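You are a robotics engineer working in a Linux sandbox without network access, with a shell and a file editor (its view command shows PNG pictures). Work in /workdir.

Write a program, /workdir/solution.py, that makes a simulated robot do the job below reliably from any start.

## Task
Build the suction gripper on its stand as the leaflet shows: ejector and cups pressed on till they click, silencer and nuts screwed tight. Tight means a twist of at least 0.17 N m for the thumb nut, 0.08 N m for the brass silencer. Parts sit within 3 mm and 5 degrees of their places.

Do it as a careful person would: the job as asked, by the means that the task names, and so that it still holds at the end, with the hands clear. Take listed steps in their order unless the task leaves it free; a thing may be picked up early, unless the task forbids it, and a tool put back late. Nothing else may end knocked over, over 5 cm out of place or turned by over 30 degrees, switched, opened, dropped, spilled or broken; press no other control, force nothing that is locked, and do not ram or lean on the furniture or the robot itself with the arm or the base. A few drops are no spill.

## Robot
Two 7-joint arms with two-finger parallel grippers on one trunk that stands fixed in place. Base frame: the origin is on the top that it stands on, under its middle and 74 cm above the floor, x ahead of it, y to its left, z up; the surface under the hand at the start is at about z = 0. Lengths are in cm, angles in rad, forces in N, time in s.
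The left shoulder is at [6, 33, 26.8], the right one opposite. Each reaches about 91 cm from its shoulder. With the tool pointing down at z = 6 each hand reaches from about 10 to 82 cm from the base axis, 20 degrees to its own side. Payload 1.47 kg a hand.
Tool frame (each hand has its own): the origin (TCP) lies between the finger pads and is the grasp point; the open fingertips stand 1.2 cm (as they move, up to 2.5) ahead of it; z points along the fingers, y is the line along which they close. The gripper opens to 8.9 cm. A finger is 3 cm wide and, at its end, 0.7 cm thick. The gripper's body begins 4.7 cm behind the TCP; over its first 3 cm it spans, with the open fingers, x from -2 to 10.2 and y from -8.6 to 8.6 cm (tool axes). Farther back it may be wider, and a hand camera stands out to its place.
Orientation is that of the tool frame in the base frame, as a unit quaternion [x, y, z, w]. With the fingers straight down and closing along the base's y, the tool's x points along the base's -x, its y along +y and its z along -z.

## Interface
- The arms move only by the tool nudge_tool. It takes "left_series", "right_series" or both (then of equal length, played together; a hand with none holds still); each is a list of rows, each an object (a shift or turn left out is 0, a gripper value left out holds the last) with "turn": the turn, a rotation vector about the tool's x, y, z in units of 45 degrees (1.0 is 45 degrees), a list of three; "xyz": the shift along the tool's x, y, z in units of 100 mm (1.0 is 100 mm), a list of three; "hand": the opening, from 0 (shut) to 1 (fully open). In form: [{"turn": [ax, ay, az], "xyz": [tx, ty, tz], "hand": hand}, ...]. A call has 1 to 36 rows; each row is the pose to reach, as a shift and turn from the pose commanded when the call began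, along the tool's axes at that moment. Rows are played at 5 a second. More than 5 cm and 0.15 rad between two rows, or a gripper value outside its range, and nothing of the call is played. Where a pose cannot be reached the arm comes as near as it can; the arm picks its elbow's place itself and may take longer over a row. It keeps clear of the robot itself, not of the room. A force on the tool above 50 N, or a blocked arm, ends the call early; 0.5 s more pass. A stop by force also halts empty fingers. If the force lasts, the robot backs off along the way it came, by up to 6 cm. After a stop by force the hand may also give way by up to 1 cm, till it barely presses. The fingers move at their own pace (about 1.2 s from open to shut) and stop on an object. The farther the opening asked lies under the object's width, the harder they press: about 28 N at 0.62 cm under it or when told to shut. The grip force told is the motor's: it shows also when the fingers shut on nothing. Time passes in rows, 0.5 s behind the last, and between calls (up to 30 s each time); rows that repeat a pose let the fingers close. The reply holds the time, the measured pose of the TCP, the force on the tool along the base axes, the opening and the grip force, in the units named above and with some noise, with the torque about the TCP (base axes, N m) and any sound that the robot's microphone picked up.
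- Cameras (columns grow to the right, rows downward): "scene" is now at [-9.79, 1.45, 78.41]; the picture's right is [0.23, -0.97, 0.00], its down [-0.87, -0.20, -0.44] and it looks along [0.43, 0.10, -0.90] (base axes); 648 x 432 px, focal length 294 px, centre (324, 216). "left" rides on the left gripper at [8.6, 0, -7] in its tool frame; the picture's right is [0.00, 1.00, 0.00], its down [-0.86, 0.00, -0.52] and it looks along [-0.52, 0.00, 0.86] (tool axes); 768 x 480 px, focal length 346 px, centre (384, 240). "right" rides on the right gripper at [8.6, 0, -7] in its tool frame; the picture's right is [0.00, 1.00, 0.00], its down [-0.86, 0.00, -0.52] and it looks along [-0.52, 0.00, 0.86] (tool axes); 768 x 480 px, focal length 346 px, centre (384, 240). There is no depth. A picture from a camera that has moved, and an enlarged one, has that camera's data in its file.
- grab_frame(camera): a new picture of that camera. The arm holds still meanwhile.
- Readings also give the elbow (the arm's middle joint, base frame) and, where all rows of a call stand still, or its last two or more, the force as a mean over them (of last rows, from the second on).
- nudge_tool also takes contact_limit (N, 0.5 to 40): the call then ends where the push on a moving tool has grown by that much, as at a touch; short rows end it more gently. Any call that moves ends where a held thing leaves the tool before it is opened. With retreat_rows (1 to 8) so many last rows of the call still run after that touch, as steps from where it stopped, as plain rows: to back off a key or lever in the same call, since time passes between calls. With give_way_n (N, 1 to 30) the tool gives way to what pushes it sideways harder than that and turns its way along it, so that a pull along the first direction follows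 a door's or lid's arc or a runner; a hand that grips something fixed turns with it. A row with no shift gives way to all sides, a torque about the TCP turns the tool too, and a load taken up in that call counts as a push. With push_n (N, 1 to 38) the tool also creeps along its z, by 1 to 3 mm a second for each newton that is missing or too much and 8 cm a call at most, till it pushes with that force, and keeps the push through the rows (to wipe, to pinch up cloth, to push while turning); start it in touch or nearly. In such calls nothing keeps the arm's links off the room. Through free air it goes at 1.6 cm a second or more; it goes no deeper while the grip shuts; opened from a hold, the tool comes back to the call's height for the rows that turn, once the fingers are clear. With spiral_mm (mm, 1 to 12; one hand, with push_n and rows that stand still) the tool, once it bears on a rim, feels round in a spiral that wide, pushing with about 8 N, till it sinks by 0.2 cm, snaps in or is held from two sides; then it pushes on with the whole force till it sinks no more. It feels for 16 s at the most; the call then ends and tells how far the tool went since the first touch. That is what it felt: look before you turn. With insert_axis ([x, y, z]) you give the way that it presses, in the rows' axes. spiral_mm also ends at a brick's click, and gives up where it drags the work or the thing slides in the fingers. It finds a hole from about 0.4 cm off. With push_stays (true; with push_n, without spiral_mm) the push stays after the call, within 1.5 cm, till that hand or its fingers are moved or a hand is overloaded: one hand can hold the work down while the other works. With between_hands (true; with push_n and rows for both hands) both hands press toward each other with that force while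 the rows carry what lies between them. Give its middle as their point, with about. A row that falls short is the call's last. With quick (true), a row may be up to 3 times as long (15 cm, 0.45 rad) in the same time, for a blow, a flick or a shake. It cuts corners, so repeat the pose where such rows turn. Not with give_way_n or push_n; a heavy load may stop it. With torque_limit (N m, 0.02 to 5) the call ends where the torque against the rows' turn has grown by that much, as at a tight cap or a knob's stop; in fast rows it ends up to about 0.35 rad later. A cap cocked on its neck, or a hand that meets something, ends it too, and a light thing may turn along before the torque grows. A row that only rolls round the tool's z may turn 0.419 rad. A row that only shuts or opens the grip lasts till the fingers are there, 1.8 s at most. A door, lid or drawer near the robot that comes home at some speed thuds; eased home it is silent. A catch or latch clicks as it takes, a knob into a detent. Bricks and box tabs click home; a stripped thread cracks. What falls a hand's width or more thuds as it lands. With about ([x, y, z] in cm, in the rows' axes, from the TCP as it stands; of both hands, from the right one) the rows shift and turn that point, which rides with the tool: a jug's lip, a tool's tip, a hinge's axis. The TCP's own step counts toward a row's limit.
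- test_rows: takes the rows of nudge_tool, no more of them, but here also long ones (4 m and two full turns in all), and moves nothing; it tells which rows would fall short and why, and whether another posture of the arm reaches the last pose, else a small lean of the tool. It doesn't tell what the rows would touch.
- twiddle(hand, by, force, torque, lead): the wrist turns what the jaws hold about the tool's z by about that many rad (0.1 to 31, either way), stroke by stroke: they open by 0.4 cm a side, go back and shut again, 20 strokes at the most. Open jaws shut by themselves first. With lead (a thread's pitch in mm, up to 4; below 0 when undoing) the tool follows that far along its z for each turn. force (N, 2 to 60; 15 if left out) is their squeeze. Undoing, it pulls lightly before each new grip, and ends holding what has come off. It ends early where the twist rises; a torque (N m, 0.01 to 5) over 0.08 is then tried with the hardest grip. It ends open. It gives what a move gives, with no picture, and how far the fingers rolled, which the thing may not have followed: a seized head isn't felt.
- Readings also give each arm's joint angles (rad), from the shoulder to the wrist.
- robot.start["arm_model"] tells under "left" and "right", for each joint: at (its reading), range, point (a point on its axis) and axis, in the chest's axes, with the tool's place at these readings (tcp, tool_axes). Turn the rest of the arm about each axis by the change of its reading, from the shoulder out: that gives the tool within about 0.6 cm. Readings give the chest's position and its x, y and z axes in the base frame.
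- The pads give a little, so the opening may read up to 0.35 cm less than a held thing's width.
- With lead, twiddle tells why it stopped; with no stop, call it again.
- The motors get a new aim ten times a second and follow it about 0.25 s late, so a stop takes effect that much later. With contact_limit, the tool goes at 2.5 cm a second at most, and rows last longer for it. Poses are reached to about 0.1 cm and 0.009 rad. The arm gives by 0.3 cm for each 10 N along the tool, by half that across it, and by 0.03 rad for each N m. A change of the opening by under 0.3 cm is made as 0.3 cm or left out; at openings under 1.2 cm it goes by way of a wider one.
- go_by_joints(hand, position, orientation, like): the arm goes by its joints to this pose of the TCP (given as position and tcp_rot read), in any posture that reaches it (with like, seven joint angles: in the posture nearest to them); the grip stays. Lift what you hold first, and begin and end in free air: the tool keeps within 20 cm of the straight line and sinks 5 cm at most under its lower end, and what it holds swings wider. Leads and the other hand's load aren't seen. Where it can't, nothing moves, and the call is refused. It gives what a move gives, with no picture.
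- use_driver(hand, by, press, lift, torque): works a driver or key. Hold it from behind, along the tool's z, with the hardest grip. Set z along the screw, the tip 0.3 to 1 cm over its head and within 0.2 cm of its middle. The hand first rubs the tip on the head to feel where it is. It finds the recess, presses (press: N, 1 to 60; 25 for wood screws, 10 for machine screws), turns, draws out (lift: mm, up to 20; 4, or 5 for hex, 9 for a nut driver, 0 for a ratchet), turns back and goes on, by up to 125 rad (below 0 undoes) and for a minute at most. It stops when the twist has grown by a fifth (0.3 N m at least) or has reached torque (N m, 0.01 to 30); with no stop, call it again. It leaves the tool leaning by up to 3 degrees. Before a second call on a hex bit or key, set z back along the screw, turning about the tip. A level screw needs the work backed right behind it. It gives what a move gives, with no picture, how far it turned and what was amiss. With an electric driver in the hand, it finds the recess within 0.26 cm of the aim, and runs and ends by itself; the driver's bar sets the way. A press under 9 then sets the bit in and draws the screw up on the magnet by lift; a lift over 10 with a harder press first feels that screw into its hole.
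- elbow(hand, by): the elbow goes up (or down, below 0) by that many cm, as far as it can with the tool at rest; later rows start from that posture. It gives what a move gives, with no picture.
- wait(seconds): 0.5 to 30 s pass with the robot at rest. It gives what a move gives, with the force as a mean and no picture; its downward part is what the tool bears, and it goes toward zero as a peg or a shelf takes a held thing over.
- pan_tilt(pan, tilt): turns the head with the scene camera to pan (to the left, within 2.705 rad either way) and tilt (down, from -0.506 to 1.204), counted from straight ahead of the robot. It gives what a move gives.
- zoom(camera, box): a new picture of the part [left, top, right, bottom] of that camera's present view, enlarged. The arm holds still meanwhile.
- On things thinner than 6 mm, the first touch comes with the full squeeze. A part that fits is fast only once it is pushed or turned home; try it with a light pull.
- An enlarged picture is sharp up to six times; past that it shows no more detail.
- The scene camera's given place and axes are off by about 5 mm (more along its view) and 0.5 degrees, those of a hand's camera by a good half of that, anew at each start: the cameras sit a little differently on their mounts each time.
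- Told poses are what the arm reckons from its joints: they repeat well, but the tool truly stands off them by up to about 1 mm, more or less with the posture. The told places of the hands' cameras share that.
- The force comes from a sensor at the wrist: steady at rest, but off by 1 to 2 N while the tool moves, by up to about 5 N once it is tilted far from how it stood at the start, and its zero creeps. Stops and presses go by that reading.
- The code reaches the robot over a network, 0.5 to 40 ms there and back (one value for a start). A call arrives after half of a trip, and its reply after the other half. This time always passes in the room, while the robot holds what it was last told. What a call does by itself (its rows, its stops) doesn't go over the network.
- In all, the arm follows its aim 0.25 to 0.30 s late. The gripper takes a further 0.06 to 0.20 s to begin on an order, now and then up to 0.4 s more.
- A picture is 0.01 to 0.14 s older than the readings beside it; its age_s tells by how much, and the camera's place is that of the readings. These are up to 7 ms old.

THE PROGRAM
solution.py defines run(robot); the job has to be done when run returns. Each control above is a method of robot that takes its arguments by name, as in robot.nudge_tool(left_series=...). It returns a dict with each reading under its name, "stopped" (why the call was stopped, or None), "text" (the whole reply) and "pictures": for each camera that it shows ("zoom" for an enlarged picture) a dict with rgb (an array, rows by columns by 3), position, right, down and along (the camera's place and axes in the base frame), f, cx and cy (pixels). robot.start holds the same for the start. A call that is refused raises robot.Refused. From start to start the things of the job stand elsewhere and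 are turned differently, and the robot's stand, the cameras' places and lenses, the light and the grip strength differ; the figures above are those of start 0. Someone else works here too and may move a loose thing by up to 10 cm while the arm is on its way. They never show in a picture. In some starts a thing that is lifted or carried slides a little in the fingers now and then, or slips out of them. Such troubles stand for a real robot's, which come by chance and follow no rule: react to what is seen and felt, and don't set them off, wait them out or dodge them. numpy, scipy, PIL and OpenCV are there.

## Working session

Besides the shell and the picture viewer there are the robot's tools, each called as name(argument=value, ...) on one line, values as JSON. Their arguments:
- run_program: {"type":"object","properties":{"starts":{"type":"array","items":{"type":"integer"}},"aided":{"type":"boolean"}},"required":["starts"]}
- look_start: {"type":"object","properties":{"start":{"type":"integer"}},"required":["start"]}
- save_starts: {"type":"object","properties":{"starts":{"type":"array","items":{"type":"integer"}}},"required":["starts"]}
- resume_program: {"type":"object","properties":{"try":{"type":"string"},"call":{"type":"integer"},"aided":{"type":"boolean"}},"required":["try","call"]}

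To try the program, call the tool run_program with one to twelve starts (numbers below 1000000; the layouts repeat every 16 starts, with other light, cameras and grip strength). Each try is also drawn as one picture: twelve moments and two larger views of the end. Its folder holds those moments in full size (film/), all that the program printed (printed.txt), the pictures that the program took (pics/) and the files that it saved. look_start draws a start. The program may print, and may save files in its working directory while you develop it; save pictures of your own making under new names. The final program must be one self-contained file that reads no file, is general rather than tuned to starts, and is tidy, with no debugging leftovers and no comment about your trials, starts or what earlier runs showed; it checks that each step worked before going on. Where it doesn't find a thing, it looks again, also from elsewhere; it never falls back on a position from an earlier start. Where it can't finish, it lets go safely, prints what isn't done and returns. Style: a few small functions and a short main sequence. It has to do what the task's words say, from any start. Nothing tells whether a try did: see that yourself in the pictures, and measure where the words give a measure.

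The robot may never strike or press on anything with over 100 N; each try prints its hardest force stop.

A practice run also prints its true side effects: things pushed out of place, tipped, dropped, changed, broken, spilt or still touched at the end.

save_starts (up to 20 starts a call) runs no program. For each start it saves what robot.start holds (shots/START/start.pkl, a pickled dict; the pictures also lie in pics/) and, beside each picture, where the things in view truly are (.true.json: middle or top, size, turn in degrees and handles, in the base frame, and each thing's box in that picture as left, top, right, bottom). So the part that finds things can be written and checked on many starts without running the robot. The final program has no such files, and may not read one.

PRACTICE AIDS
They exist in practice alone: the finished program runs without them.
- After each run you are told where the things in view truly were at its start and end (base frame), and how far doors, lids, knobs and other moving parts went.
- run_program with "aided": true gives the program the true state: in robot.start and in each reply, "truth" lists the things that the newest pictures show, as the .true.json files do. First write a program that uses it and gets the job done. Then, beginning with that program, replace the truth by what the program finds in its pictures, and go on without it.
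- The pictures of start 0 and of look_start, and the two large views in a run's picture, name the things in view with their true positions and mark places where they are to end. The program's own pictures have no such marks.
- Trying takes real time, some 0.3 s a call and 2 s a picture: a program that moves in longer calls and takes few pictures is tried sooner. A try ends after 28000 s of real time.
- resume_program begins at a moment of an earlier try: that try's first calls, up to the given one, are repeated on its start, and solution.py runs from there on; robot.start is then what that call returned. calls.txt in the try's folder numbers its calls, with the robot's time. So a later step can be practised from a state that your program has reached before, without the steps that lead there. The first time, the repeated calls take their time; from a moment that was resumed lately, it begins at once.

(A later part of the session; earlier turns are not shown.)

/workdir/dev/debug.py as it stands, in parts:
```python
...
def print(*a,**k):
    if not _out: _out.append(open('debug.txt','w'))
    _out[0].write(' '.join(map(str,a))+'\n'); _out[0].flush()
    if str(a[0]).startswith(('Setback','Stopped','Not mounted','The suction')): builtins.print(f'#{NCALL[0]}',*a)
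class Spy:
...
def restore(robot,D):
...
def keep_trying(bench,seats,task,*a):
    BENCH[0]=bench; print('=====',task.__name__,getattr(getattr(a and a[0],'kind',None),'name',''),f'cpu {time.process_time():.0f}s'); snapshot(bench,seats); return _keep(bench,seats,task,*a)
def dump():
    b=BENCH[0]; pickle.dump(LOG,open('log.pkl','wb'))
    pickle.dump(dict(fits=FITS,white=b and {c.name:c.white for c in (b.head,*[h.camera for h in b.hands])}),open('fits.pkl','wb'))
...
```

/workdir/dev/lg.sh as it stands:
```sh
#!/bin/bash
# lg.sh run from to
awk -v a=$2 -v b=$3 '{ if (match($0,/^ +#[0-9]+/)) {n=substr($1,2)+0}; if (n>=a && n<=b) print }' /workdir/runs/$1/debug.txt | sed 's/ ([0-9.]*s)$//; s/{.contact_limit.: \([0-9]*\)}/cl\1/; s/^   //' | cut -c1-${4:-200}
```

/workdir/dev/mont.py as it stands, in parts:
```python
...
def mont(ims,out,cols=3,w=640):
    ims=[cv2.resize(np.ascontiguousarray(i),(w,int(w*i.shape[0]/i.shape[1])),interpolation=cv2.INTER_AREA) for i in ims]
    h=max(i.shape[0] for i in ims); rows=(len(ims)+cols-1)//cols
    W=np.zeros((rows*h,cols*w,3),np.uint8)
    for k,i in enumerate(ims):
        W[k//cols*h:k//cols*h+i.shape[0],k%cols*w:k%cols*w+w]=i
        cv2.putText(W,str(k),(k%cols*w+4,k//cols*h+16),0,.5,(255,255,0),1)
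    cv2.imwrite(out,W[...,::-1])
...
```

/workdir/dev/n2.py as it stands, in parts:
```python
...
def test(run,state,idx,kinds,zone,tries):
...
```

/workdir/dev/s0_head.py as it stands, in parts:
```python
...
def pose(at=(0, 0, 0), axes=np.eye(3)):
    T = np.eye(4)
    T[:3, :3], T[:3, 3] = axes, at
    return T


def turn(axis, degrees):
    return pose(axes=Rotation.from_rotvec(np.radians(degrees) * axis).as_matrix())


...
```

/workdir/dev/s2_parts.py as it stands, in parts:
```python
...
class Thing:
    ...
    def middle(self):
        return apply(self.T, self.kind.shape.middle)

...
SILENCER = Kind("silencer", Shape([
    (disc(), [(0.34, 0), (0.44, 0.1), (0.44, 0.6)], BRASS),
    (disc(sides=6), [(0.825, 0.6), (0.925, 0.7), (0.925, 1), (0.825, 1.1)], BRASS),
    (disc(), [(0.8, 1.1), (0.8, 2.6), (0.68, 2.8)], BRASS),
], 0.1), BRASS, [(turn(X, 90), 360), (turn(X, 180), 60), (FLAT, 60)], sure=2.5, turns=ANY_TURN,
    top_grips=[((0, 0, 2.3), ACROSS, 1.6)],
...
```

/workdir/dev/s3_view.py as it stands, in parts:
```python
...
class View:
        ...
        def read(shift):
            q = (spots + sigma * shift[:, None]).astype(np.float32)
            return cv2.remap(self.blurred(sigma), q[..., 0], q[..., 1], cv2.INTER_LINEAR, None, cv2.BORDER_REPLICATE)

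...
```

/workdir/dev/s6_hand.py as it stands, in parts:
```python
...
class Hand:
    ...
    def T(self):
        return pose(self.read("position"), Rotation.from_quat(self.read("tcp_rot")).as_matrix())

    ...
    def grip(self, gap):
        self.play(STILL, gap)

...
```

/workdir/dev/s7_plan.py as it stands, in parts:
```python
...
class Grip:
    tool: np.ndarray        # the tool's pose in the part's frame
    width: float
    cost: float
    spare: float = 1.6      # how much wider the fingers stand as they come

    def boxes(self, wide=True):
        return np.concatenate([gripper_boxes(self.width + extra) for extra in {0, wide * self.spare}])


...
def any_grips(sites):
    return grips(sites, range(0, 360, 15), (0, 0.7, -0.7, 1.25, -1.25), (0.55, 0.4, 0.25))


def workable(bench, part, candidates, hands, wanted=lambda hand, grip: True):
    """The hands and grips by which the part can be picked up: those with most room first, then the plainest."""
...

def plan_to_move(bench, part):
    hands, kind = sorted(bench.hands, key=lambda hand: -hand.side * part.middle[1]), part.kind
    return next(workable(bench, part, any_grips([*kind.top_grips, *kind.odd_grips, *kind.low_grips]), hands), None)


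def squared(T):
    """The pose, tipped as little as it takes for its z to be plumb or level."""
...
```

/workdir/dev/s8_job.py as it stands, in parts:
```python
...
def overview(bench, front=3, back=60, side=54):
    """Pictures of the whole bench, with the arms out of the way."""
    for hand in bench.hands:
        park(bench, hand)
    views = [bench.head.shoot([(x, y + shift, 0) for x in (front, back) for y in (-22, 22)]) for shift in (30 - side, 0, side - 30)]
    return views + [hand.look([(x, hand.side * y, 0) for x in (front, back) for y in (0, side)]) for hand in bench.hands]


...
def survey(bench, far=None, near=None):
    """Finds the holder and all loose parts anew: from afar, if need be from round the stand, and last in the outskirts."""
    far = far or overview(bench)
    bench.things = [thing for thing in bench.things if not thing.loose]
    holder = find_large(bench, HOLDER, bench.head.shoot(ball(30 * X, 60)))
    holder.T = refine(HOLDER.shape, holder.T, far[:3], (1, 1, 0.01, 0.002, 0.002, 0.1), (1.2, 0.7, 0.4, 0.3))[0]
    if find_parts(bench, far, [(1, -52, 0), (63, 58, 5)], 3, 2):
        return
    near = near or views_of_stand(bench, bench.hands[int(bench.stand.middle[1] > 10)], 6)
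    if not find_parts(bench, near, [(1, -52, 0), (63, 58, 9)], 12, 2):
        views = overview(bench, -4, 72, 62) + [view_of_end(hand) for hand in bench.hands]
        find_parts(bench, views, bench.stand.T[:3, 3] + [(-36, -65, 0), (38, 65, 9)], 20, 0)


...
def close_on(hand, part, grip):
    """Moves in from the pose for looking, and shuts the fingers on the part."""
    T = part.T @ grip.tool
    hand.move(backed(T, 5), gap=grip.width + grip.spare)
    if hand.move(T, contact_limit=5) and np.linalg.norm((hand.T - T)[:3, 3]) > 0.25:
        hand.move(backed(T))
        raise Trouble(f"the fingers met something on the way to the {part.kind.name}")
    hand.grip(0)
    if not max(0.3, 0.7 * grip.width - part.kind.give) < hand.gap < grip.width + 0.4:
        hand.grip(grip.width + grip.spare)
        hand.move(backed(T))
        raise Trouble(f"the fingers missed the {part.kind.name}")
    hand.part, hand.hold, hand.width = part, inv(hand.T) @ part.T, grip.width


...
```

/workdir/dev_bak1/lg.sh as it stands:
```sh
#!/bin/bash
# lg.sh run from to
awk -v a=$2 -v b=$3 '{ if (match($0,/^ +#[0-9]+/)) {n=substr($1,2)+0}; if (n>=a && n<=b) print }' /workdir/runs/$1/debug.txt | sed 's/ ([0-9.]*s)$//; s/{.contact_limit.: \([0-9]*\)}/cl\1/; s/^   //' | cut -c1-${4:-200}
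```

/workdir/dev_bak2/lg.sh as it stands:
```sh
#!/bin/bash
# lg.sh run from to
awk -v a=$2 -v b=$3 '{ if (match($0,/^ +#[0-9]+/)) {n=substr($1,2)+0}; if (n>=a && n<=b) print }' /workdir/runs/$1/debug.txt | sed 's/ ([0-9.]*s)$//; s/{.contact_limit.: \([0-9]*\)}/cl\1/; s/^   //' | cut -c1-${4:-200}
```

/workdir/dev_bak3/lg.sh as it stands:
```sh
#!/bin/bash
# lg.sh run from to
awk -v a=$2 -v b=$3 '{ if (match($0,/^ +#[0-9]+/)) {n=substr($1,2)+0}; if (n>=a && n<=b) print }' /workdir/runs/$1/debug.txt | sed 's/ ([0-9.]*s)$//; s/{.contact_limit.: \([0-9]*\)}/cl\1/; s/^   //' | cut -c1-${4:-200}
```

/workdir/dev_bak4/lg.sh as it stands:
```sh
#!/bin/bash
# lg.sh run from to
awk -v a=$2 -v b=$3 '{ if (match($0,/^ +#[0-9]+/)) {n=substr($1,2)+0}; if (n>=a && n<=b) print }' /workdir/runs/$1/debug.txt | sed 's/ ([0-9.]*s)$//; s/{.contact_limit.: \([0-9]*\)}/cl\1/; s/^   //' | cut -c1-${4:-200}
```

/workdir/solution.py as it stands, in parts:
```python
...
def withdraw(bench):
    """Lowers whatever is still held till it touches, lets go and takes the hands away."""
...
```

run_program(starts=[90,91,92,93,94,95,96,97])

```text
start 90: the program ran to its end; ended at 1317 s after 354 calls; force stops 0; side effects: none; picture: runs/035_start90/film.png
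truly, at the start (base frame, cm): cup arm middle [30.7, 13.1, 2.6], turned -116.0 degrees; cup arm middle [14.9, 9.7, 2.6], turned -43.0 degrees; thumb nut middle [45.4, 13.9, 0.8], turned 89.0 degrees; suction cup middle [34.5, 5.7, 2.1], turned -38.0 degrees; suction cup middle [43.4, 7.5, 1.1], turned 124.0 degrees; thumb nut middle [43.7, 21.3, 0.8], turned -119.0 degrees; suction cup middle [12.4, -10.2, 1.1], turned -125.0 degrees; suction cup middle [25.5, -4.0, 2.1], turned -60.0 degrees; vacuum ejector middle [51.8, -27.5, 1.1], turned 94.0 degrees; brass silencer middle [48.1, -3.6, 0.8], turned -87.0 degrees; cup holder middle [32.0, -22.5, 0.7], turned -90.0 degrees; leaflet middle [62.8, -0.1, 13.3], turned -88.0 degrees
truly, at the end (base frame, cm): cup arm middle [30.0, 6.4, 8.8], turned -90.0 degrees; cup arm middle [30.0, -6.4, 8.7], turned -90.0 degrees; thumb nut middle [30.0, 6.4, 8.3], turned 42.0 degrees; suction cup middle [25.0, -6.4, 11.7], turned -143.0 degrees; suction cup middle [35.0, 6.4, 11.7], turned 110.0 degrees; thumb nut middle [30.0, -6.4, 8.3], turned -169.0 degrees; suction cup middle [25.0, 6.4, 11.7], turned -76.0 degrees; suction cup middle [35.0, -6.4, 11.7], turned -108.0 degrees; vacuum ejector middle [30.0, 0.0, 7.6], turned -90.0 degrees; brass silencer middle [31.3, 0.0, 9.7], turned 91.0 degrees
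#59 DROP suction cup at [39. 30. 17.]
#61 Setback: the suction cup slipped out of the fingers.
#113 Setback: the silencer slipped out of the fingers.
#155 DROP silencer at [31.  0. 17.]
#157 Setback: the silencer slipped out of the fingers.
#190 Setback: the cup arm slipped out of the fingers.
#207 Setback: the cup arm slipped out of the fingers.
#210 Setback: the cup arm is not on its seat.
#354 The suction gripper is built.

start 91: the program ran to its end; ended at 1605 s after 460 calls; force stops 0; side effects: none; picture: runs/035_start91/film.png
truly, at the start (base frame, cm): cup arm middle [32.3, 8.0, 2.6], turned 121.0 degrees; cup arm middle [22.9, -10.3, 2.6], turned -167.0 degrees; thumb nut middle [26.6, 17.5, 0.8], turned -158.0 degrees; suction cup middle [23.2, -31.4, 1.1], turned 116.0 degrees; suction cup middle [41.0, -9.5, 1.1], turned -49.0 degrees; thumb nut middle [18.6, 12.9, 0.8], turned -150.0 degrees; suction cup middle [13.7, 2.8, 1.1], turned -32.0 degrees; suction cup middle [30.8, -23.2, 1.9], turned 7.0 degrees; vacuum ejector middle [35.3, -40.8, 1.2], turned -56.0 degrees; brass silencer middle [39.1, -14.7, 0.8], turned -71.0 degrees; leaflet middle [55.8, 7.1, 13.3], turned -85.0 degrees; cup holder middle [35.4, -29.8, 0.7], turned -72.0 degrees
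truly, at the end (base frame, cm): cup arm middle [29.9, 1.4, 8.8], turned 90.0 degrees; cup arm middle [42.9, 12.9, 0.8], turned 3.0 degrees; thumb nut middle [26.6, 17.5, 0.8], turned -158.0 degrees; suction cup middle [23.2, -31.4, 1.1], turned 116.0 degrees; suction cup middle [41.0, -9.5, 1.1], turned -49.0 degrees; thumb nut middle [18.6, 12.9, 0.8], turned -150.0 degrees; suction cup middle [15.3, 3.1, 1.1], turned -44.0 degrees; suction cup middle [30.8, -23.2, 1.9], turned 7.0 degrees; vacuum ejector middle [30.0, -5.0, 7.6], turned -90.0 degrees; brass silencer middle [31.3, -5.0, 9.7], turned 16.0 degrees
#46 Setback: the fingers missed the cup arm.
#64 DROP cup arm at [35. 22. 26.]
#66 Setback: the cup arm slipped out of the fingers.
#96 DROP ejector at [26.  0. 16.]
#98 Setback: the ejector slipped out of the fingers.
#101 Setback: the ejector is not on its seat.
#131 Setback: the ejector slipped out of the fingers.
#198 DROP silencer at [32.  0. 29.]
#200 Setback: the silencer slipped out of the fingers.
#215 Setback: the silencer slipped out of the fingers.
#285 Setback: the fingers missed the cup arm.
#304 Setback: the fingers missed the cup arm.
#323 Setback: the fingers missed the cup arm.
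#342 Setback: the fingers missed the cup arm.
#361 Setback: the fingers missed the cup arm.
#380 Setback: the fingers missed the cup arm.
#399 Setback: the fingers missed the cup arm.
#418 Setback: the fingers missed the cup arm.
#437 Setback: the fingers missed the cup arm.
#456 Setback: the fingers missed the cup arm.
#456 Stopped: too many setbacks.
#460 Not mounted: cup arm, thumb nut, thumb nut, suction cup, suction cup, suction cup, suction cup

start 92: the program ran to its end; ended at 788 s after 346 calls; force stops 0; side effects: none; picture: runs/035_start92/film.png
truly, at the start (base frame, cm): cup arm middle [20.9, 8.8, 2.6], turned -11.0 degrees; cup arm middle [49.9, 33.6, 2.6], turned 75.0 degrees; thumb nut middle [40.3, 30.2, 0.8], turned -157.0 degrees; suction cup middle [29.7, -5.8, 1.1], turned -120.0 degrees; suction cup middle [33.0, 16.7, 1.1], turned -9.0 degrees; thumb nut middle [34.3, 29.1, 0.8], turned -60.0 degrees; suction cup middle [26.4, -26.7, 1.1], turned -84.0 degrees; suction cup middle [50.3, -26.2, 1.1], turned -26.0 degrees; vacuum ejector middle [20.8, -15.5, 1.1], turned 124.0 degrees; brass silencer middle [47.5, 0.4, 0.8], turned -149.0 degrees; cup holder middle [37.0, -17.5, 0.7], turned -90.0 degrees; leaflet middle [65.8, 4.9, 13.3], turned -86.0 degrees
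truly, at the end (base frame, cm): cup arm middle [20.9, 8.8, 2.6], turned -11.0 degrees; cup arm middle [49.9, 33.6, 2.6], turned 75.0 degrees; thumb nut middle [40.3, 30.2, 0.8], turned -157.0 degrees; suction cup middle [29.7, -5.8, 1.1], turned -120.0 degrees; suction cup middle [33.0, 16.7, 1.1], turned -9.0 degrees; thumb nut middle [34.3, 29.1, 0.8], turned -60.0 degrees; suction cup middle [26.4, -26.7, 1.1], turned -84.0 degrees; suction cup middle [50.3, -26.2, 1.1], turned -26.0 degrees; vacuum ejector middle [35.0, 5.0, 7.6], turned -90.0 degrees; brass silencer middle [-2.9, -27.8, 0.8], turned 101.0 degrees
#75 Setback: the silencer slipped out of the fingers.
#106 Setback: no silencer is to be seen.
#136 Setback: no silencer is to be seen.
#166 Setback: no silencer is to be seen.
#196 Setback: no silencer is to be seen.
#226 Setback: no silencer is to be seen.
#256 Setback: no silencer is to be seen.
#286 Setback: no silencer is to be seen.
#316 Setback: no silencer is to be seen.
#346 Setback: no silencer is to be seen.
#346 Stopped: too many setbacks.
#346 Not mounted: silencer, cup arm, cup arm, thumb nut, thumb nut, suction cup, suction cup, suction cup, suction cup

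start 93: the program ran to its end; ended at 1692 s after 489 calls; force stops 0; side effects: none; picture: runs/035_start93/film.png
truly, at the start (base frame, cm): cup arm middle [7.4, 16.2, 2.6], turned -21.0 degrees; cup arm middle [37.6, 40.1, 2.6], turned -70.0 degrees; thumb nut middle [44.4, 11.4, 0.8], turned 45.0 degrees; suction cup middle [40.8, -2.6, 1.1], turned -79.0 degrees; suction cup middle [12.6, -18.6, 1.1], turned 69.0 degrees; thumb nut middle [41.5, 4.0, 0.8], turned -45.0 degrees; suction cup middle [33.7, -10.4, 1.9], turned 143.0 degrees; suction cup middle [20.3, 9.4, 1.1], turned -162.0 degrees; vacuum ejector middle [27.1, -12.4, 1.6], turned -169.0 degrees; brass silencer middle [14.5, -11.5, 0.8], turned 153.0 degrees; leaflet middle [62.8, 19.2, 13.3], turned -84.0 degrees; cup holder middle [38.3, -15.1, 0.7], turned -79.0 degrees
truly, at the end (base frame, cm): cup arm middle [30.0, 3.6, 8.7], turned -90.0 degrees; cup arm middle [30.1, 16.4, 8.7], turned 90.0 degrees; thumb nut middle [30.0, 3.6, 8.3], turned 0.0 degrees; suction cup middle [25.1, 16.4, 11.7], turned 154.0 degrees; suction cup middle [25.0, 3.6, 11.7], turned 113.0 degrees; thumb nut middle [30.0, 16.4, 8.3], turned -61.0 degrees; suction cup middle [35.1, 16.4, 11.7], turned -156.0 degrees; suction cup middle [35.0, 3.6, 11.7], turned -58.0 degrees; vacuum ejector middle [30.0, 10.0, 7.6], turned -90.0 degrees; brass silencer middle [31.3, 10.0, 9.7], turned 139.0 degrees
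#48 DROP ejector at [ 27. -13.  17.]
#50 Setback: the ejector slipped out of the fingers.
#108 DROP silencer at [32.  9. 19.]
#110 Setback: the silencer slipped out of the fingers.
#114 Setback: the silencer is not on its seat.
#158 DROP cup arm at [28. 17. 18.]
#160 Setback: the cup arm slipped out of the fingers.
#165 Setback: the cup arm is not on its seat.
#202 Setback: the cup arm sits askew in the fingers.
#296 DROP suction cup at [31. 14. 17.]
#298 Setback: the suction cup slipped out of the fingers.
#306 Setback: the suction cup is not on its seat.
#345 DROP suction cup at [34. -1. 30.]
#347 Setback: the suction cup slipped out of the fingers.
#357 Setback: the suction cup is not on its seat.
#487 The suction gripper is built.

start 94: the program ran to its end; ended at 1079 s after 275 calls; force stops 0; side effects: none; picture: runs/035_start94/film.png
truly, at the start (base frame, cm): cup arm middle [33.9, 23.5, 2.6], turned -87.0 degrees; cup arm middle [38.8, 18.4, 2.6], turned 97.0 degrees; thumb nut middle [22.6, -2.6, 0.8], turned 150.0 degrees; suction cup middle [23.6, -7.6, 1.1], turned 174.0 degrees; suction cup middle [27.7, 6.9, 1.1], turned -131.0 degrees; thumb nut middle [50.5, 4.3, 0.8], turned 59.0 degrees; suction cup middle [41.1, -22.8, 1.9], turned -58.0 degrees; suction cup middle [49.2, -22.5, 1.1], turned -140.0 degrees; vacuum ejector middle [14.3, -10.6, 1.1], turned 168.0 degrees; brass silencer middle [34.5, 7.6, 0.8], turned -41.0 degrees; cup holder middle [36.7, -26.9, 0.7], turned -89.0 degrees; leaflet middle [67.2, -1.2, 13.3], turned -82.0 degrees
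truly, at the end (base frame, cm): cup arm middle [35.0, -11.4, 8.7], turned -90.0 degrees; cup arm middle [35.1, 1.4, 8.7], turned 90.0 degrees; thumb nut middle [35.0, 1.4, 8.3], turned 144.0 degrees; suction cup middle [40.1, 1.4, 11.7], turned 160.0 degrees; suction cup middle [30.1, 1.4, 11.7], turned -177.0 degrees; thumb nut middle [35.0, -11.4, 8.3], turned -23.0 degrees; suction cup middle [40.0, -11.5, 11.7], turned -43.0 degrees; suction cup middle [30.0, -11.4, 11.7], turned -96.0 degrees; vacuum ejector middle [35.0, -5.0, 7.6], turned -90.0 degrees; brass silencer middle [36.3, -5.0, 9.7], turned 95.0 degrees
#75 DROP silencer at [33.  0. 26.]
#77 Setback: the silencer slipped out of the fingers.
#275 The suction gripper is built.

start 95: the program ran to its end; ended at 2022 s after 577 calls; force stops 0; side effects: none; picture: runs/035_start95/film.png
truly, at the start (base frame, cm): cup arm middle [39.3, 13.6, 2.6], turned -82.0 degrees; cup arm middle [49.6, 27.9, 2.6], turned -179.0 degrees; thumb nut middle [26.7, 11.3, 0.8], turned 14.0 degrees; suction cup middle [50.3, -9.5, 1.1], turned 25.0 degrees; suction cup middle [49.6, -1.2, 1.1], turned -81.0 degrees; thumb nut middle [44.5, 27.1, 0.8], turned 135.0 degrees; suction cup middle [24.5, -8.9, 1.1], turned 155.0 degrees; suction cup middle [43.1, -6.5, 1.1], turned 128.0 degrees; vacuum ejector middle [46.8, -31.6, 1.5], turned -1.0 degrees; brass silencer middle [34.9, -42.3, 0.8], turned -56.0 degrees; cup holder middle [36.1, -25.1, 0.7], turned -91.0 degrees; leaflet middle [66.3, -2.3, 13.3], turned -93.0 degrees
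truly, at the end (base frame, cm): cup arm middle [35.0, 6.4, 8.7], turned -90.0 degrees; cup arm middle [35.0, -6.4, 8.7], turned -90.0 degrees; thumb nut middle [35.0, -6.4, 8.3], turned 93.0 degrees; suction cup middle [40.0, -6.4, 11.7], turned -5.0 degrees; suction cup middle [30.0, -6.4, 11.7], turned 136.0 degrees; thumb nut middle [35.0, 6.4, 8.3], turned -73.0 degrees; suction cup middle [40.0, 6.4, 11.7], turned 155.0 degrees; suction cup middle [30.0, 6.4, 11.7], turned 47.0 degrees; vacuum ejector middle [35.0, 0.0, 7.6], turned -90.0 degrees; brass silencer middle [36.3, 0.0, 9.7], turned -81.0 degrees
#45 DROP ejector at [36. -1. 29.]
#47 Setback: the ejector slipped out of the fingers.
#60 Setback: the fingers met something on the way to the ejector.
#77 DROP suction cup at [35.  2. 18.]
#79 Setback: the suction cup slipped out of the fingers.
#155 DROP silencer at [34.  1. 31.]
#157 Setback: the silencer slipped out of the fingers.
#160 Setback: the silencer is not on its seat.
#200 Setback: the silencer slipped out of the fingers.
#276 Setback: the cup arm slipped out of the fingers.
#333 DROP thumb nut at [27. 11. 16.]
#335 Setback: the thumb nut slipped out of the fingers.
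#338 Setback: the thumb nut is not on its seat.
#435 DROP suction cup at [36.  3. 23.]
#437 Setback: the suction cup slipped out of the fingers.
#445 Setback: the suction cup is not on its seat.
#577 The suction gripper is built.

start 96: the program ran to its end; ended at 1646 s after 449 calls; force stops 0; side effects: none; picture: runs/035_start96/film.png
truly, at the start (base frame, cm): cup arm middle [37.7, 8.7, 2.6], turned -132.0 degrees; cup arm middle [24.1, 31.0, 2.6], turned -68.0 degrees; thumb nut middle [33.5, 27.9, 0.8], turned -10.0 degrees; suction cup middle [32.0, -13.0, 1.9], turned -66.0 degrees; suction cup middle [10.5, 15.3, 1.1], turned 26.0 degrees; thumb nut middle [41.3, 31.3, 0.8], turned -90.0 degrees; suction cup middle [28.8, 2.4, 1.1], turned 91.0 degrees; suction cup middle [42.5, -3.6, 1.1], turned -107.0 degrees; vacuum ejector middle [13.1, 5.8, 1.1], turned -116.0 degrees; brass silencer middle [25.0, -22.9, 0.8], turned 144.0 degrees; leaflet middle [57.2, 23.6, 13.3], turned -82.0 degrees; cup holder middle [27.0, -7.5, 0.7], turned -90.0 degrees
truly, at the end (base frame, cm): cup arm middle [25.0, 21.4, 8.8], turned 90.0 degrees; cup arm middle [25.1, 8.6, 8.7], turned 90.0 degrees; thumb nut middle [25.0, 21.4, 8.3], turned -63.0 degrees; suction cup middle [30.1, 8.6, 11.7], turned -5.0 degrees; suction cup middle [20.1, 8.6, 11.7], turned 16.0 degrees; thumb nut middle [25.0, 8.6, 8.3], turned -176.0 degrees; suction cup middle [30.0, 21.4, 11.7], turned 137.0 degrees; suction cup middle [20.0, 21.4, 11.7], turned -93.0 degrees; vacuum ejector middle [25.0, 15.0, 7.6], turned -90.0 degrees; brass silencer middle [26.3, 15.0, 9.7], turned 84.0 degrees
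#60 Setback: the fingers missed the ejector.
#90 DROP ejector at [27. 11. 22.]
#92 Setback: the ejector slipped out of the fingers.
#95 Setback: the ejector is not on its seat.
#204 Setback: the cup arm slipped out of the fingers.
#208 Setback: the cup arm is not on its seat.
#244 DROP thumb nut at [25. 22. 17.]
#246 Setback: the thumb nut slipped out of the fingers.
#249 Setback: the thumb nut is not on its seat.
#339 DROP suction cup at [17. 20. 17.]
#341 Setback: the suction cup slipped out of the fingers.
#349 Setback: the suction cup is not on its seat.
#388 DROP suction cup at [45. -3. 17.]
#390 Setback: the suction cup slipped out of the fingers.
#449 The suction gripper is built.

start 97: the program ran to its end; ended at 1242 s after 318 calls; force stops 0; side effects: none; picture: runs/035_start97/film.png
truly, at the start (base frame, cm): cup arm middle [43.8, -5.7, 2.6], turned 2.0 degrees; cup arm middle [24.0, 13.3, 2.6], turned -170.0 degrees; thumb nut middle [45.6, 15.1, 0.8], turned 72.0 degrees; suction cup middle [22.2, -6.9, 1.1], turned 110.0 degrees; suction cup middle [43.0, 5.8, 1.1], turned -15.0 degrees; thumb nut middle [40.0, 22.4, 0.8], turned -94.0 degrees; suction cup middle [25.5, -2.5, 1.1], turned -68.0 degrees; suction cup middle [34.7, -36.6, 1.9], turned -120.0 degrees; vacuum ejector middle [47.1, -24.4, 1.1], turned -23.0 degrees; brass silencer middle [29.8, -15.4, 0.8], turned -150.0 degrees; cup holder middle [29.9, -31.5, 0.7], turned -83.0 degrees; leaflet middle [69.6, -1.2, 13.3], turned -90.0 degrees
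truly, at the end (base frame, cm): cup arm middle [35.0, 1.4, 8.7], turned -90.0 degrees; cup arm middle [35.0, -11.4, 8.8], turned -90.0 degrees; thumb nut middle [35.0, 1.4, 8.3], turned 65.0 degrees; suction cup middle [30.0, 1.4, 11.7], turned 138.0 degrees; suction cup middle [30.0, -11.4, 11.7], turned -139.0 degrees; thumb nut middle [35.0, -11.4, 8.3], turned -156.0 degrees; suction cup middle [40.0, 1.4, 11.7], turned 126.0 degrees; suction cup middle [40.0, -11.5, 11.7], turned -62.0 degrees; vacuum ejector middle [35.0, -5.0, 7.6], turned -90.0 degrees; brass silencer middle [36.3, -5.0, 9.7], turned -22.0 degrees
#45 DROP ejector at [38. -4. 27.]
#47 Setback: the ejector slipped out of the fingers.
#233 DROP suction cup at [35.  1. 27.]
#235 Setback: the suction cup slipped out of the fingers.
#256 DROP suction cup at [43. -4. 23.]
#258 Setback: the suction cup slipped out of the fingers.
#318 The suction gripper is built.
```

```bash
cd /workdir/dev; cat > dr.py <<'E'
import re,glob
for f in sorted(glob.glob('/workdir/runs/0[23]*/debug.txt')):
    run=f.split('/')[3]
    if run[:3] not in ('021','022','027','030','031','035'): continue
    P=open(f.replace('debug.txt','printed.txt')).read(); drops=[int(x) for x in re.findall(r'#(\d+) DROP',P)]
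    L=open(f).read().split('\n'); calls=[]
    for l in L:
        m=re.search(r'#(\d+) (\d+)s (\w+) (\w) .*p\[([-\d.]+), ([-\d.]+), ([-\d.]+)\].* gap ([\d.]+)/\S+(.*)',l)
        if m: calls.append(m)
        if l.startswith('Setback') and 'slipped' in l:
            n=int(calls[-1].group(1))
            if any(0<=n-d<=3 for d in drops): continue
            k=-2 if run[:3]>='030' else -1
            a,b=calls[k-1],calls[k]
            print(run,l[13:-28].ljust(11),'#'+b.group(1),b.group(3),'from',[round(float(a.group(i))) for i in (5,6,7)],'to',[round(float(b.group(i))) for i in (5,6,7)],'gap',a.group(8),b.group(8),b.group(9)[:50])
E
python3 dr.py
```

```text
021_start32 silencer    #92 go_by from [24, -24, 18] to [33, 0, 31] gap 1.85 0.0  stopped (left hand): the held thing left the tool
021_start34 silencer    #94 go_by from [22, 12, 18] to [22, 7, 21] gap 1.73 0.0  stopped (left hand): the held thing left the tool
021_start35 suction cup #163 nudge from [36, -23, 4] to [36, -23, 19] gap 1.47 0.03   
021_start39 silencer    #46 nudge from [34, 32, 19] to [34, 32, 6] gap 2.79 0.0  stopped in row 8 (right hand): the held thing lef
021_start39 cup arm     #134 go_by from [45, 4, 19] to [36, 6, 19] gap 1.6 0.0  stopped (right hand): the held thing left the too
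022_start62 silencer    #90 nudge from [34, 14, 3] to [34, 14, 9] gap 1.84 0.0  stopped in row 5 (left hand): the held thing left
022_start62 cup arm     #147 go_by from [39, 18, 19] to [35, 1, 19] gap 1.6 0.0  stopped (left hand): the held thing left the tool
022_start62 cup arm     #188 nudge from [16, 9, 3] to [16, 9, 11] gap 1.6 0.0  stopped in row 6 (left hand): the held thing left
022_start62 thumb nut   #268 go_by from [51, 4, 19] to [45, -4, 22] gap 2.36 0.0  stopped (right hand): the held thing left the too
027_start65 thumb nut   #169 go_by from [45, 15, 19] to [43, 10, 19] gap 2.28 0.0  stopped (left hand): the held thing left the tool
027_start69 ejector     #45 go_by from [42, -9, 25] to [40, 25, 18] gap 1.2 0.0   
027_start69 thumb nut   #211 go_by from [30, 34, 19] to [31, 28, 20] gap 2.32 0.0  stopped (left hand): the held thing left the tool
027_start69 thumb nut   #226 go_by from [31, 28, 19] to [32, 26, 19] gap 2.32 0.0  stopped (left hand): the held thing left the tool
027_start70 cup arm     #104 nudge from [21, 5, 3] to [21, 5, 16] gap 1.61 0.0  stopped in row 10 (left hand): the held thing lef
030_start75 silencer    #143 go_by from [17, -3, 18] to [20, -2, 21] gap 1.85 0.0  stopped (right hand): the held thing left the too
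030_start75 cup arm     #266 go_by from [33, 33, 19] to [33, -7, 20] gap 1.6 0.0  stopped (left hand): the held thing left the tool
030_start76 ejector     #45 go_by from [22, -13, 19] to [24, -4, 23] gap 5.19 2.37  stopped (right hand): the held thing left the too
030_start76 cup arm     #220 nudge from [51, 33, 3] to [51, 33, 9] gap 1.6 0.0  stopped in row 5 (left hand): the held thing left
030_start76 cup arm     #236 nudge from [48, 34, 3] to [48, 34, 9] gap 1.6 0.0  stopped in row 5 (left hand): the held thing left
030_start76 cup arm     #269 go_by from [50, 34, 19] to [38, 1, 19] gap 1.6 0.0  stopped (left hand): the held thing left the tool
030_start76 thumb nut   #351 go_by from [34, 29, 19] to [35, 27, 20] gap 2.32 0.0  stopped (left hand): the held thing left the tool
030_start77 cup arm     #136 nudge from [7, 16, 3] to [7, 16, 9] gap 1.58 0.0  stopped in row 5 (right hand): the held thing lef
030_start79 ejector     #43 nudge from [47, -32, 3] to [47, -32, 18] gap 5.44 1.16  stopped in row 11 (right hand): the held thing le
030_start79 ejector     #59 go_by from [53, -21, 19] to [49, -12, 19] gap 2.2 0.0  stopped (right hand): the held thing left the too
030_start79 silencer    #132 nudge from [22, 3, 3] to [22, 3, 9] gap 1.84 0.0  stopped in row 5 (left hand): the held thing left
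031_start85 cup arm     #121 nudge from [24, 18, 3] to [24, 18, 9] gap 1.6 0.0  stopped in row 5 (right hand): the held thing lef
035_start90 silencer    #112 nudge from [50, -3, 3] to [50, -4, 11] gap 1.83 0.0  stopped in row 6 (left hand): the held thing left
035_start90 cup arm     #189 nudge from [15, 10, 3] to [15, 10, 17] gap 1.6 0.0  stopped in row 10 (left hand): the held thing lef
035_start90 cup arm     #206 go_by from [15, 10, 19] to [16, 7, 20] gap 1.6 0.0  stopped (left hand): the held thing left the tool
035_start91 ejector     #130 nudge from [9, 3, 4] to [12, 3, 10] gap 2.05 0.0  stopped in row 7 (left hand): the held thing left
035_start91 silencer    #214 nudge from [35, 21, 3] to [35, 21, 9] gap 1.83 0.0  stopped in row 5 (left hand): the held thing left
035_start92 silencer    #74 go_by from [48, -1, 18] to [41, -1, 26] gap 1.85 0.0  stopped (left hand): the held thing left the tool
035_start95 silencer    #199 nudge from [51, 59, 8] to [51, 59, 16] gap 1.59 0.0  stopped in row 6 (left hand): the held thing left
035_start95 cup arm     #275 nudge from [50, 28, 3] to [50, 28, 9] gap 1.59 0.0  stopped in row 5 (left hand): the held thing left
035_start96 cup arm     #203 go_by from [45, -27, 19] to [44, -17, 19] gap 1.6 0.0  stopped (right hand): the held thing left the too
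```

```bash
cd /workdir/dev; ./lg.sh 035_start91 262 325 200 | grep -v "^find: \(holder\|suction\|thumb\)" | cut -c1-200
```

```text
#262 844s nudge l cl8 p[31.44, 1.39, 13.25] F[0.0, 0.2, -0.6] gap 1.61/27.7  
check_hold: cup arm [ 0.24 -0.    0.71] [ 0.  -0.6  0.4] share 0.37 score 1.7 pic 76
seat_as_seen: [-0.1   0.03  0.  ] [-0.   0.  -0.2] share 0.50 score 4.1 pic 76
#264 849s nudge l  p[31.65, 1.33, 12.79] F[0.1, 0.2, -0.6] gap 1.61/27.8  
#265 850s nudge l  p[31.64, 1.45, 12.63] F[0.0, 0.2, -0.5] gap 1.61/27.7  
#266 851s nudge l  p[31.63, 1.36, 12.76] F[0.0, -0.1, -0.5] gap 1.61/27.9  
#267 852s nudge l  p[31.62, 1.47, 12.73] F[-0.1, 0.1, -0.8] gap 1.61/28.2  
#268 854s nudge l cl4 p[31.58, 1.42, 12.3] F[0.1, 0.2, 0.6] gap 1.61/28.0 stopped in row 7 (left hand): TOUCH 
#269 861s nudge l {'push_n': 8, 'spiral_mm': 4} p[31.44, 1.42, 9.66] F[0.1, -0.1, 0.9] gap 1.61/28.0 stopped in row 3 (left hand): it sank and bears again, or is held from two sides the left tool went
check_hold: cup arm [-0.21 -0.03 -0.03] [ 0.2 -0.7  0.3] share 0.29 score 1.4 pic 77
lower: True off [-0.14 -0.01 -0.23]
#271 865s nudge l  p[31.44, 1.42, 9.66] F[-0.1, -0.1, 0.2] gap 2.85/0.0  
#272 867s nudge l  p[31.72, 1.41, 14.68] F[0.1, 0.0, 0.0] gap 2.85/0.1  
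look_on_seat: [-0.06 -0.01  0.  ] [-0.3  0.  -0. ] share 0.55 score 3.6 pic 78
===== mount cup arm cpu 596s
#274 884s nudge l  p[31.71, 1.4, 18.07] F[0.3, 0.0, -0.1] gap 2.85/0.0  
#275 886s go_by l  p[32.05, 15.07, 40.02] F[0.0, 0.0, 0.1] gap 2.85/0.1  
#276 891s go_by l  p[36.03, 46.0, 59.99] F[0.3, -0.2, -0.2] gap 2.85/0.0  
#277 896s go_by r  p[31.98, -14.95, 39.97] F[0.2, 0.2, 0.4] gap 2.45/0.0  
#278 902s go_by r  p[34.48, 16.94, 18.11] F[0.2, 0.0, 1.2] gap 2.45/0.1  
#279 908s nudge r cl8 p[34.41, 17.0, 6.26] F[0.1, 0.4, 1.2] gap 3.63/0.0  
find: cup arm 5.2 [42.4 12.9  0.8] t91
look_at: True [44.93 13.24  0.81] yaw -82.0 tilt 90.5 pic 79
#281 914s nudge r  p[36.38, 17.11, 5.34] F[0.4, 0.3, 1.3] gap 1.55/0.2  
#282 916s nudge r cl5 p[40.67, 17.68, 2.88] F[-0.2, 0.4, 1.3] gap 1.55/0.1  
#283 918s nudge r  p[40.69, 17.68, 2.9] F[0.5, 0.2, 1.6] gap 1.27/28.0  
#284 919s nudge r  p[40.68, 17.68, 2.89] F[0.1, 0.3, 1.2] gap 1.49/0.0  
#285 921s nudge r  p[34.6, 16.79, 6.34] F[0.6, 0.3, 1.0] gap 1.49/0.0  
Setback: the fingers missed the cup arm.
#286 923s nudge r  p[28.56, 16.0, 9.77] F[0.6, 0.5, 1.0] gap 1.49/0.0  
#287 925s nudge r  p[28.52, 15.95, 18.11] F[0.2, 0.4, 0.9] gap 1.49/0.1  
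#288 931s go_by r  p[31.95, -14.99, 40.04] F[0.4, 0.0, 0.1] gap 1.49/0.1  
#289 936s go_by r  p[35.98, -46.05, 60.01] F[-0.2, -0.1, 0.2] gap 1.49/0.0  
find: cup arm 4.7 [42.3 12.9  0.8] t92; 0.1 [46.2 15.5  2.5] t35
#296 971s go_by r  p[32.03, -15.04, 40.02] F[0.1, 0.1, 0.3] gap 1.49/0.1  
#297 977s go_by r  p[34.53, 17.05, 18.04] F[0.4, 0.5, 1.3] gap 1.49/0.1  
#298 983s nudge r cl8 p[34.5, 17.08, 6.21] F[0.5, 0.2, 1.4] gap 3.69/0.1  
find: cup arm 5.3 [42.4 12.9  0.8] t91
look_at: True [44.92 13.22  0.82] yaw -82.5 tilt 90.6 pic 86
#300 988s nudge r  p[36.33, 17.04, 5.37] F[0.4, 0.4, 1.2] gap 1.49/0.1  
#301 991s nudge r cl5 p[40.68, 17.73, 2.99] F[0.1, 0.4, 1.1] gap 1.49/0.0  
#302 993s nudge r  p[40.69, 17.73, 2.98] F[0.3, 0.5, 1.1] gap 1.24/28.1  
#303 994s nudge r  p[40.69, 17.73, 2.97] F[0.3, 0.4, 0.9] gap 1.52/0.1  
#304 996s nudge r  p[34.69, 16.82, 6.37] F[0.5, 0.3, 1.2] gap 1.52/0.1  
Setback: the fingers missed the cup arm.
#305 997s nudge r  p[28.68, 16.04, 9.88] F[0.6, 0.3, 1.1] gap 1.52/0.0  
#306 1000s nudge r  p[28.67, 15.96, 18.12] F[0.4, 0.3, 1.0] gap 1.52/0.1  
#307 1006s go_by r  p[31.94, -14.99, 40.03] F[0.3, -0.1, 0.3] gap 1.52/0.1  
#308 1011s go_by r  p[35.95, -46.0, 60.03] F[0.4, 0.1, 0.0] gap 1.52/0.1  
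find: cup arm 4.3 [42.4 13.   0.8] t92; 0.1 [46.1 15.5  2.5] t35
#315 1046s go_by r  p[32.04, -15.02, 39.98] F[0.5, 0.1, 0.2] gap 1.52/0.0  
#316 1052s go_by r  p[34.55, 17.14, 18.07] F[0.8, 0.4, 1.0] gap 1.52/0.0  
#317 1057s nudge r cl8 p[34.62, 17.1, 6.17] F[0.7, 0.4, 1.1] gap 3.72/0.1  
find: cup arm 5.2 [42.5 12.9  0.8] t91
look_at: True [45.02 13.25  0.81] yaw -83.2 tilt 90.7 pic 93
#319 1063s nudge r  p[36.54, 17.27, 5.34] F[0.9, 0.3, 1.0] gap 1.52/0.1  
#320 1066s nudge r cl5 p[40.86, 17.8, 2.87] F[0.6, 0.4, 0.7] gap 1.52/0.1  
#321 1068s nudge r  p[40.86, 17.79, 2.87] F[0.6, 0.4, 0.8] gap 1.27/28.0  
#322 1069s nudge r  p[40.86, 17.79, 2.87] F[0.8, 0.4, 0.5] gap 1.49/0.2  
#323 1070s nudge r  p[34.79, 17.05, 6.39] F[0.8, 0.4, 0.8] gap 1.49/0.1  
Setback: the fingers missed the cup arm.
#324 1072s nudge r  p[28.75, 16.32, 9.81] F[0.8, 0.5, 0.8] gap 1.49/0.0  
#325 1074s nudge r  p[28.73, 16.25, 18.11] F[0.6, 0.2, 0.5] gap 1.49/0.1  
```

```bash
cd /workdir/dev; python3 - <<'E'
def rep(f,old,new):
    s=open(f).read(); assert s.count(old)==1,(f,old,s.count(old)); open(f,'w').write(s.replace(old,new))
rep('s7_plan.py','''    spare: float = 1.6      # how much wider the fingers stand as they come
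''','''    spare: float = 1.6      # how much wider the fingers stand as they come
    slack: float = 0.4      # how much wider they may stand once they hold
''')
rep('s7_plan.py','''def plan_to_move(bench, part):
    hands, kind = sorted(bench.hands, key=lambda hand: -hand.side * part.middle[1]), part.kind
    return next(workable(bench, part, any_grips([*kind.top_grips, *kind.odd_grips, *kind.low_grips]), hands), None)
''','''def plan_to_move(bench, part):
    """A hand and a grip that will do to carry the part; None if there is none."""
    hands, kind = sorted(bench.hands, key=lambda hand: -hand.side * part.middle[1]), part.kind
    candidates = (replace(grip, slack=0.7) for grip in any_grips([*kind.top_grips, *kind.odd_grips, *kind.low_grips]))
    return next(workable(bench, part, candidates, hands), None)
''')
rep('s8_job.py',"< hand.gap < grip.width + 0.4:","< hand.gap < grip.width + grip.slack:")
E
ls /workdir/runs/035_start92/state* /workdir/runs/035_start91/state*
cat > v1.py <<'E'
from lib import *
from n2 import test
L=pickle.load(open('/workdir/runs/035_start92/log.pkl','rb'))
i=[i for i,p in enumerate(L) if p['call']>75 and p['hand']=='scene'][0]
print([(k,L[k]['hand'],L[k]['call']) for k in range(i,i+18)])
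j=[k for k in range(i+7,i+18) if L[k]['hand']=='scene'][0]
import glob
st=max(int(f.split('_')[-1][:-4]) for f in glob.glob('/workdir/runs/035_start92/state*'))
b,V,r=test('035_start92',st,range(j,j+7),[SILENCER],[(-12,-60,0),(73,70,9)],21)
mont([np.ascontiguousarray(L[k]['rgb']) for k in (j,j+4)],'/workdir/pics/m.png',2,648)
part=Thing(SILENCER,turn(Z,101)@turn(X,90)); part.T=pose(np.array((-2.9,-27.8,0.8))-part.middle)@part.T
if r: part=r[0][1]
b.things.append(part); t=time.time(); p=plan_to_move(b,part); print(p and (p[0].name,p[1].width,p[1].spare,(part.T@p[1].tool)[:3]),time.time()-t)
E
OMP_NUM_THREADS=1 timeout 500 python3 v1.py
```

```text
/workdir/runs/035_start91/state_0.pkl
/workdir/runs/035_start91/state_185.pkl
/workdir/runs/035_start91/state_251.pkl
/workdir/runs/035_start91/state_273.pkl
/workdir/runs/035_start91/state_38.pkl
/workdir/runs/035_start91/state_74.pkl
/workdir/runs/035_start92/state_0.pkl
/workdir/runs/035_start92/state_36.pkl
/workdir/runs/035_start92/state_65.pkl
[(21, 'scene', 77), (22, 'scene', 78), (23, 'scene', 79), (24, 'left', 80), (25, 'right', 81), (26, 'scene', 82), (27, 'left', 85), (28, 'left', 88), (29, 'left', 91), (30, 'left', 94), (31, 'scene', 96), (32, 'scene', 97), (33, 'scene', 98), (34, 'left', 99), (35, 'right', 100), (36, 'left', 102), (37, 'right', 105), (38, 'scene', 107)]
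035_start92 range(31, 38) silencer 2.0 [ -2.9 -27.8   0.8] t90; 1.9 [45.2 34.6  1.4] t0; 0.6 [20.4  4.   1.4] t0 3s
('right', 1.6, 0.8, array([[ -0.69,  -0.23,   0.69,  -4.47],
       [ -0.16,   0.97,   0.16, -28.13],
       [ -0.71,   0.  ,  -0.71,   3.27]])) 15.155197381973267
```

View /workdir/pics/m.png

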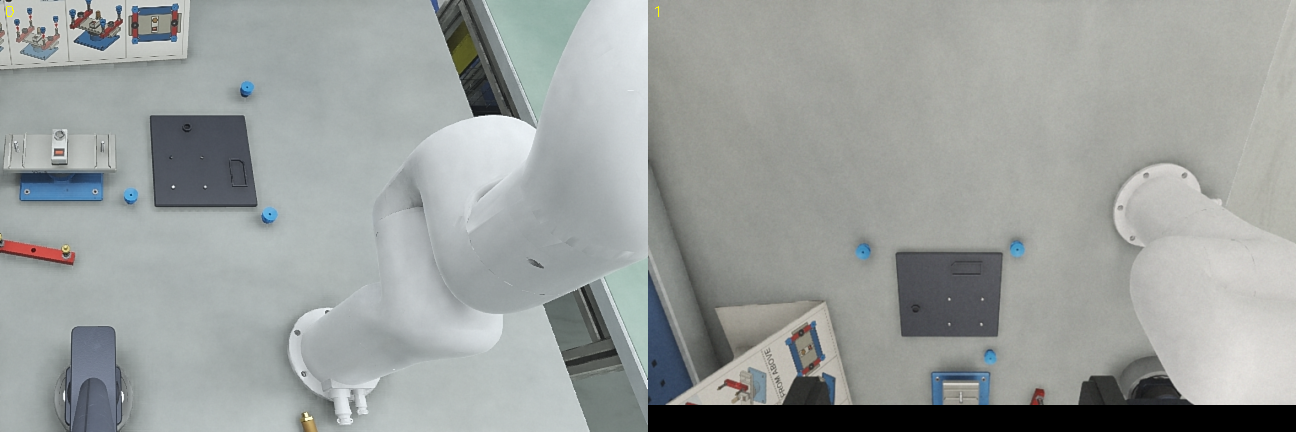

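```bash
cd /workdir/dev; python3 - <<'E'
def rep(f,old,new):
    s=open(f).read(); assert s.count(old)==1,(f,old,s.count(old)); open(f,'w').write(s.replace(old,new))
rep('s8_job.py',"overview(bench, -4, 72, 62)","overview(bench, -12, 72, 62)")
rep('s8_job.py',"[(-36, -65, 0), (38, 65, 9)]","[(-41, -65, 0), (38, 65, 9)]")
E
cat > xb.py <<'E'

def run(robot):
    robot=Spy(robot)
    try:
        bench,seats=restore(robot,pickle.load(open('/workdir/runs/035_start91/state_273.pkl','rb'))); BENCH[0]=bench
        globals()['TRIES']=4
        with suppress(Trouble): keep_trying(bench,seats,mount,seats[3])
        withdraw(bench)
    finally: dump()
E
cat s[0-9]_*.py debug.py xb.py > ../solution.py
```

```text
(no output)
```

resume_program(try="035_start91", call=273)

```text
start 91: the program ran to its end; ended at 1079 s after 71 calls; force stops 0; side effects: none; picture: runs/036_start91/film.png
truly, at the start (base frame, cm): cup arm middle [32.3, 8.0, 2.6], turned 121.0 degrees; cup arm middle [22.9, -10.3, 2.6], turned -167.0 degrees; thumb nut middle [26.6, 17.5, 0.8], turned -158.0 degrees; suction cup middle [23.2, -31.4, 1.1], turned 116.0 degrees; suction cup middle [41.0, -9.5, 1.1], turned -49.0 degrees; thumb nut middle [18.6, 12.9, 0.8], turned -150.0 degrees; suction cup middle [13.7, 2.8, 1.1], turned -32.0 degrees; suction cup middle [30.8, -23.2, 1.9], turned 7.0 degrees; vacuum ejector middle [35.3, -40.8, 1.2], turned -56.0 degrees; brass silencer middle [39.1, -14.7, 0.8], turned -71.0 degrees; leaflet middle [55.8, 7.1, 13.3], turned -85.0 degrees; cup holder middle [35.4, -29.8, 0.7], turned -72.0 degrees
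truly, at the end (base frame, cm): cup arm middle [29.9, 1.4, 8.8], turned 90.0 degrees; cup arm middle [29.9, -11.4, 8.8], turned -90.0 degrees; thumb nut middle [26.6, 17.5, 0.8], turned -158.0 degrees; suction cup middle [23.2, -31.4, 1.1], turned 116.0 degrees; suction cup middle [41.0, -9.5, 1.1], turned -49.0 degrees; thumb nut middle [18.6, 12.9, 0.8], turned -150.0 degrees; suction cup middle [15.3, 3.1, 1.1], turned -44.0 degrees; suction cup middle [30.8, -23.2, 1.9], turned 7.0 degrees; vacuum ejector middle [30.0, -5.0, 7.6], turned -90.0 degrees; brass silencer middle [31.3, -5.0, 9.7], turned 16.0 degrees
```

```bash
cd /workdir/dev; cat > xb.py <<'E'

def run(robot):
    robot=Spy(robot)
    try:
        bench,seats=restore(robot,pickle.load(open('/workdir/runs/035_start92/state_65.pkl','rb'))); BENCH[0]=bench; NCALL[0]=75
        globals()['TRIES']=5
        bench.things=[t for t in bench.things if t.kind is not SILENCER]
        with suppress(Trouble): keep_trying(bench,seats,mount,seats[1])
        withdraw(bench)
    finally: dump()
E
cat s[0-9]_*.py debug.py xb.py > ../solution.py
```

```text
(no output)
```

resume_program(try="035_start92", call=75)

```text
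start 92: the program ran to its end; ended at 675 s after 173 calls; force stops 0; side effects: none; picture: runs/037_start92/film.png
truly, at the start (base frame, cm): cup arm middle [20.9, 8.8, 2.6], turned -11.0 degrees; cup arm middle [49.9, 33.6, 2.6], turned 75.0 degrees; thumb nut middle [40.3, 30.2, 0.8], turned -157.0 degrees; suction cup middle [29.7, -5.8, 1.1], turned -120.0 degrees; suction cup middle [33.0, 16.7, 1.1], turned -9.0 degrees; thumb nut middle [34.3, 29.1, 0.8], turned -60.0 degrees; suction cup middle [26.4, -26.7, 1.1], turned -84.0 degrees; suction cup middle [50.3, -26.2, 1.1], turned -26.0 degrees; vacuum ejector middle [20.8, -15.5, 1.1], turned 124.0 degrees; brass silencer middle [47.5, 0.4, 0.8], turned -149.0 degrees; cup holder middle [37.0, -17.5, 0.7], turned -90.0 degrees; leaflet middle [65.8, 4.9, 13.3], turned -86.0 degrees
truly, at the end (base frame, cm): cup arm middle [20.9, 8.8, 2.6], turned -11.0 degrees; cup arm middle [49.9, 33.6, 2.6], turned 75.0 degrees; thumb nut middle [40.3, 30.2, 0.8], turned -157.0 degrees; suction cup middle [29.7, -5.8, 1.1], turned -120.0 degrees; suction cup middle [33.0, 16.7, 1.1], turned -9.0 degrees; thumb nut middle [34.3, 29.1, 0.8], turned -60.0 degrees; suction cup middle [26.4, -26.7, 1.1], turned -84.0 degrees; suction cup middle [50.3, -26.2, 1.1], turned -26.0 degrees; vacuum ejector middle [35.0, 5.0, 7.6], turned -90.0 degrees; brass silencer middle [-2.9, -27.8, 0.8], turned 101.0 degrees
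#75 Setback: no silencer is to be seen.
#115 Setback: the fingers missed the silencer.
#158 Setback: the fingers missed the silencer.
#201 Setback: the fingers missed the silencer.
#244 Setback: the fingers missed the silencer.
```

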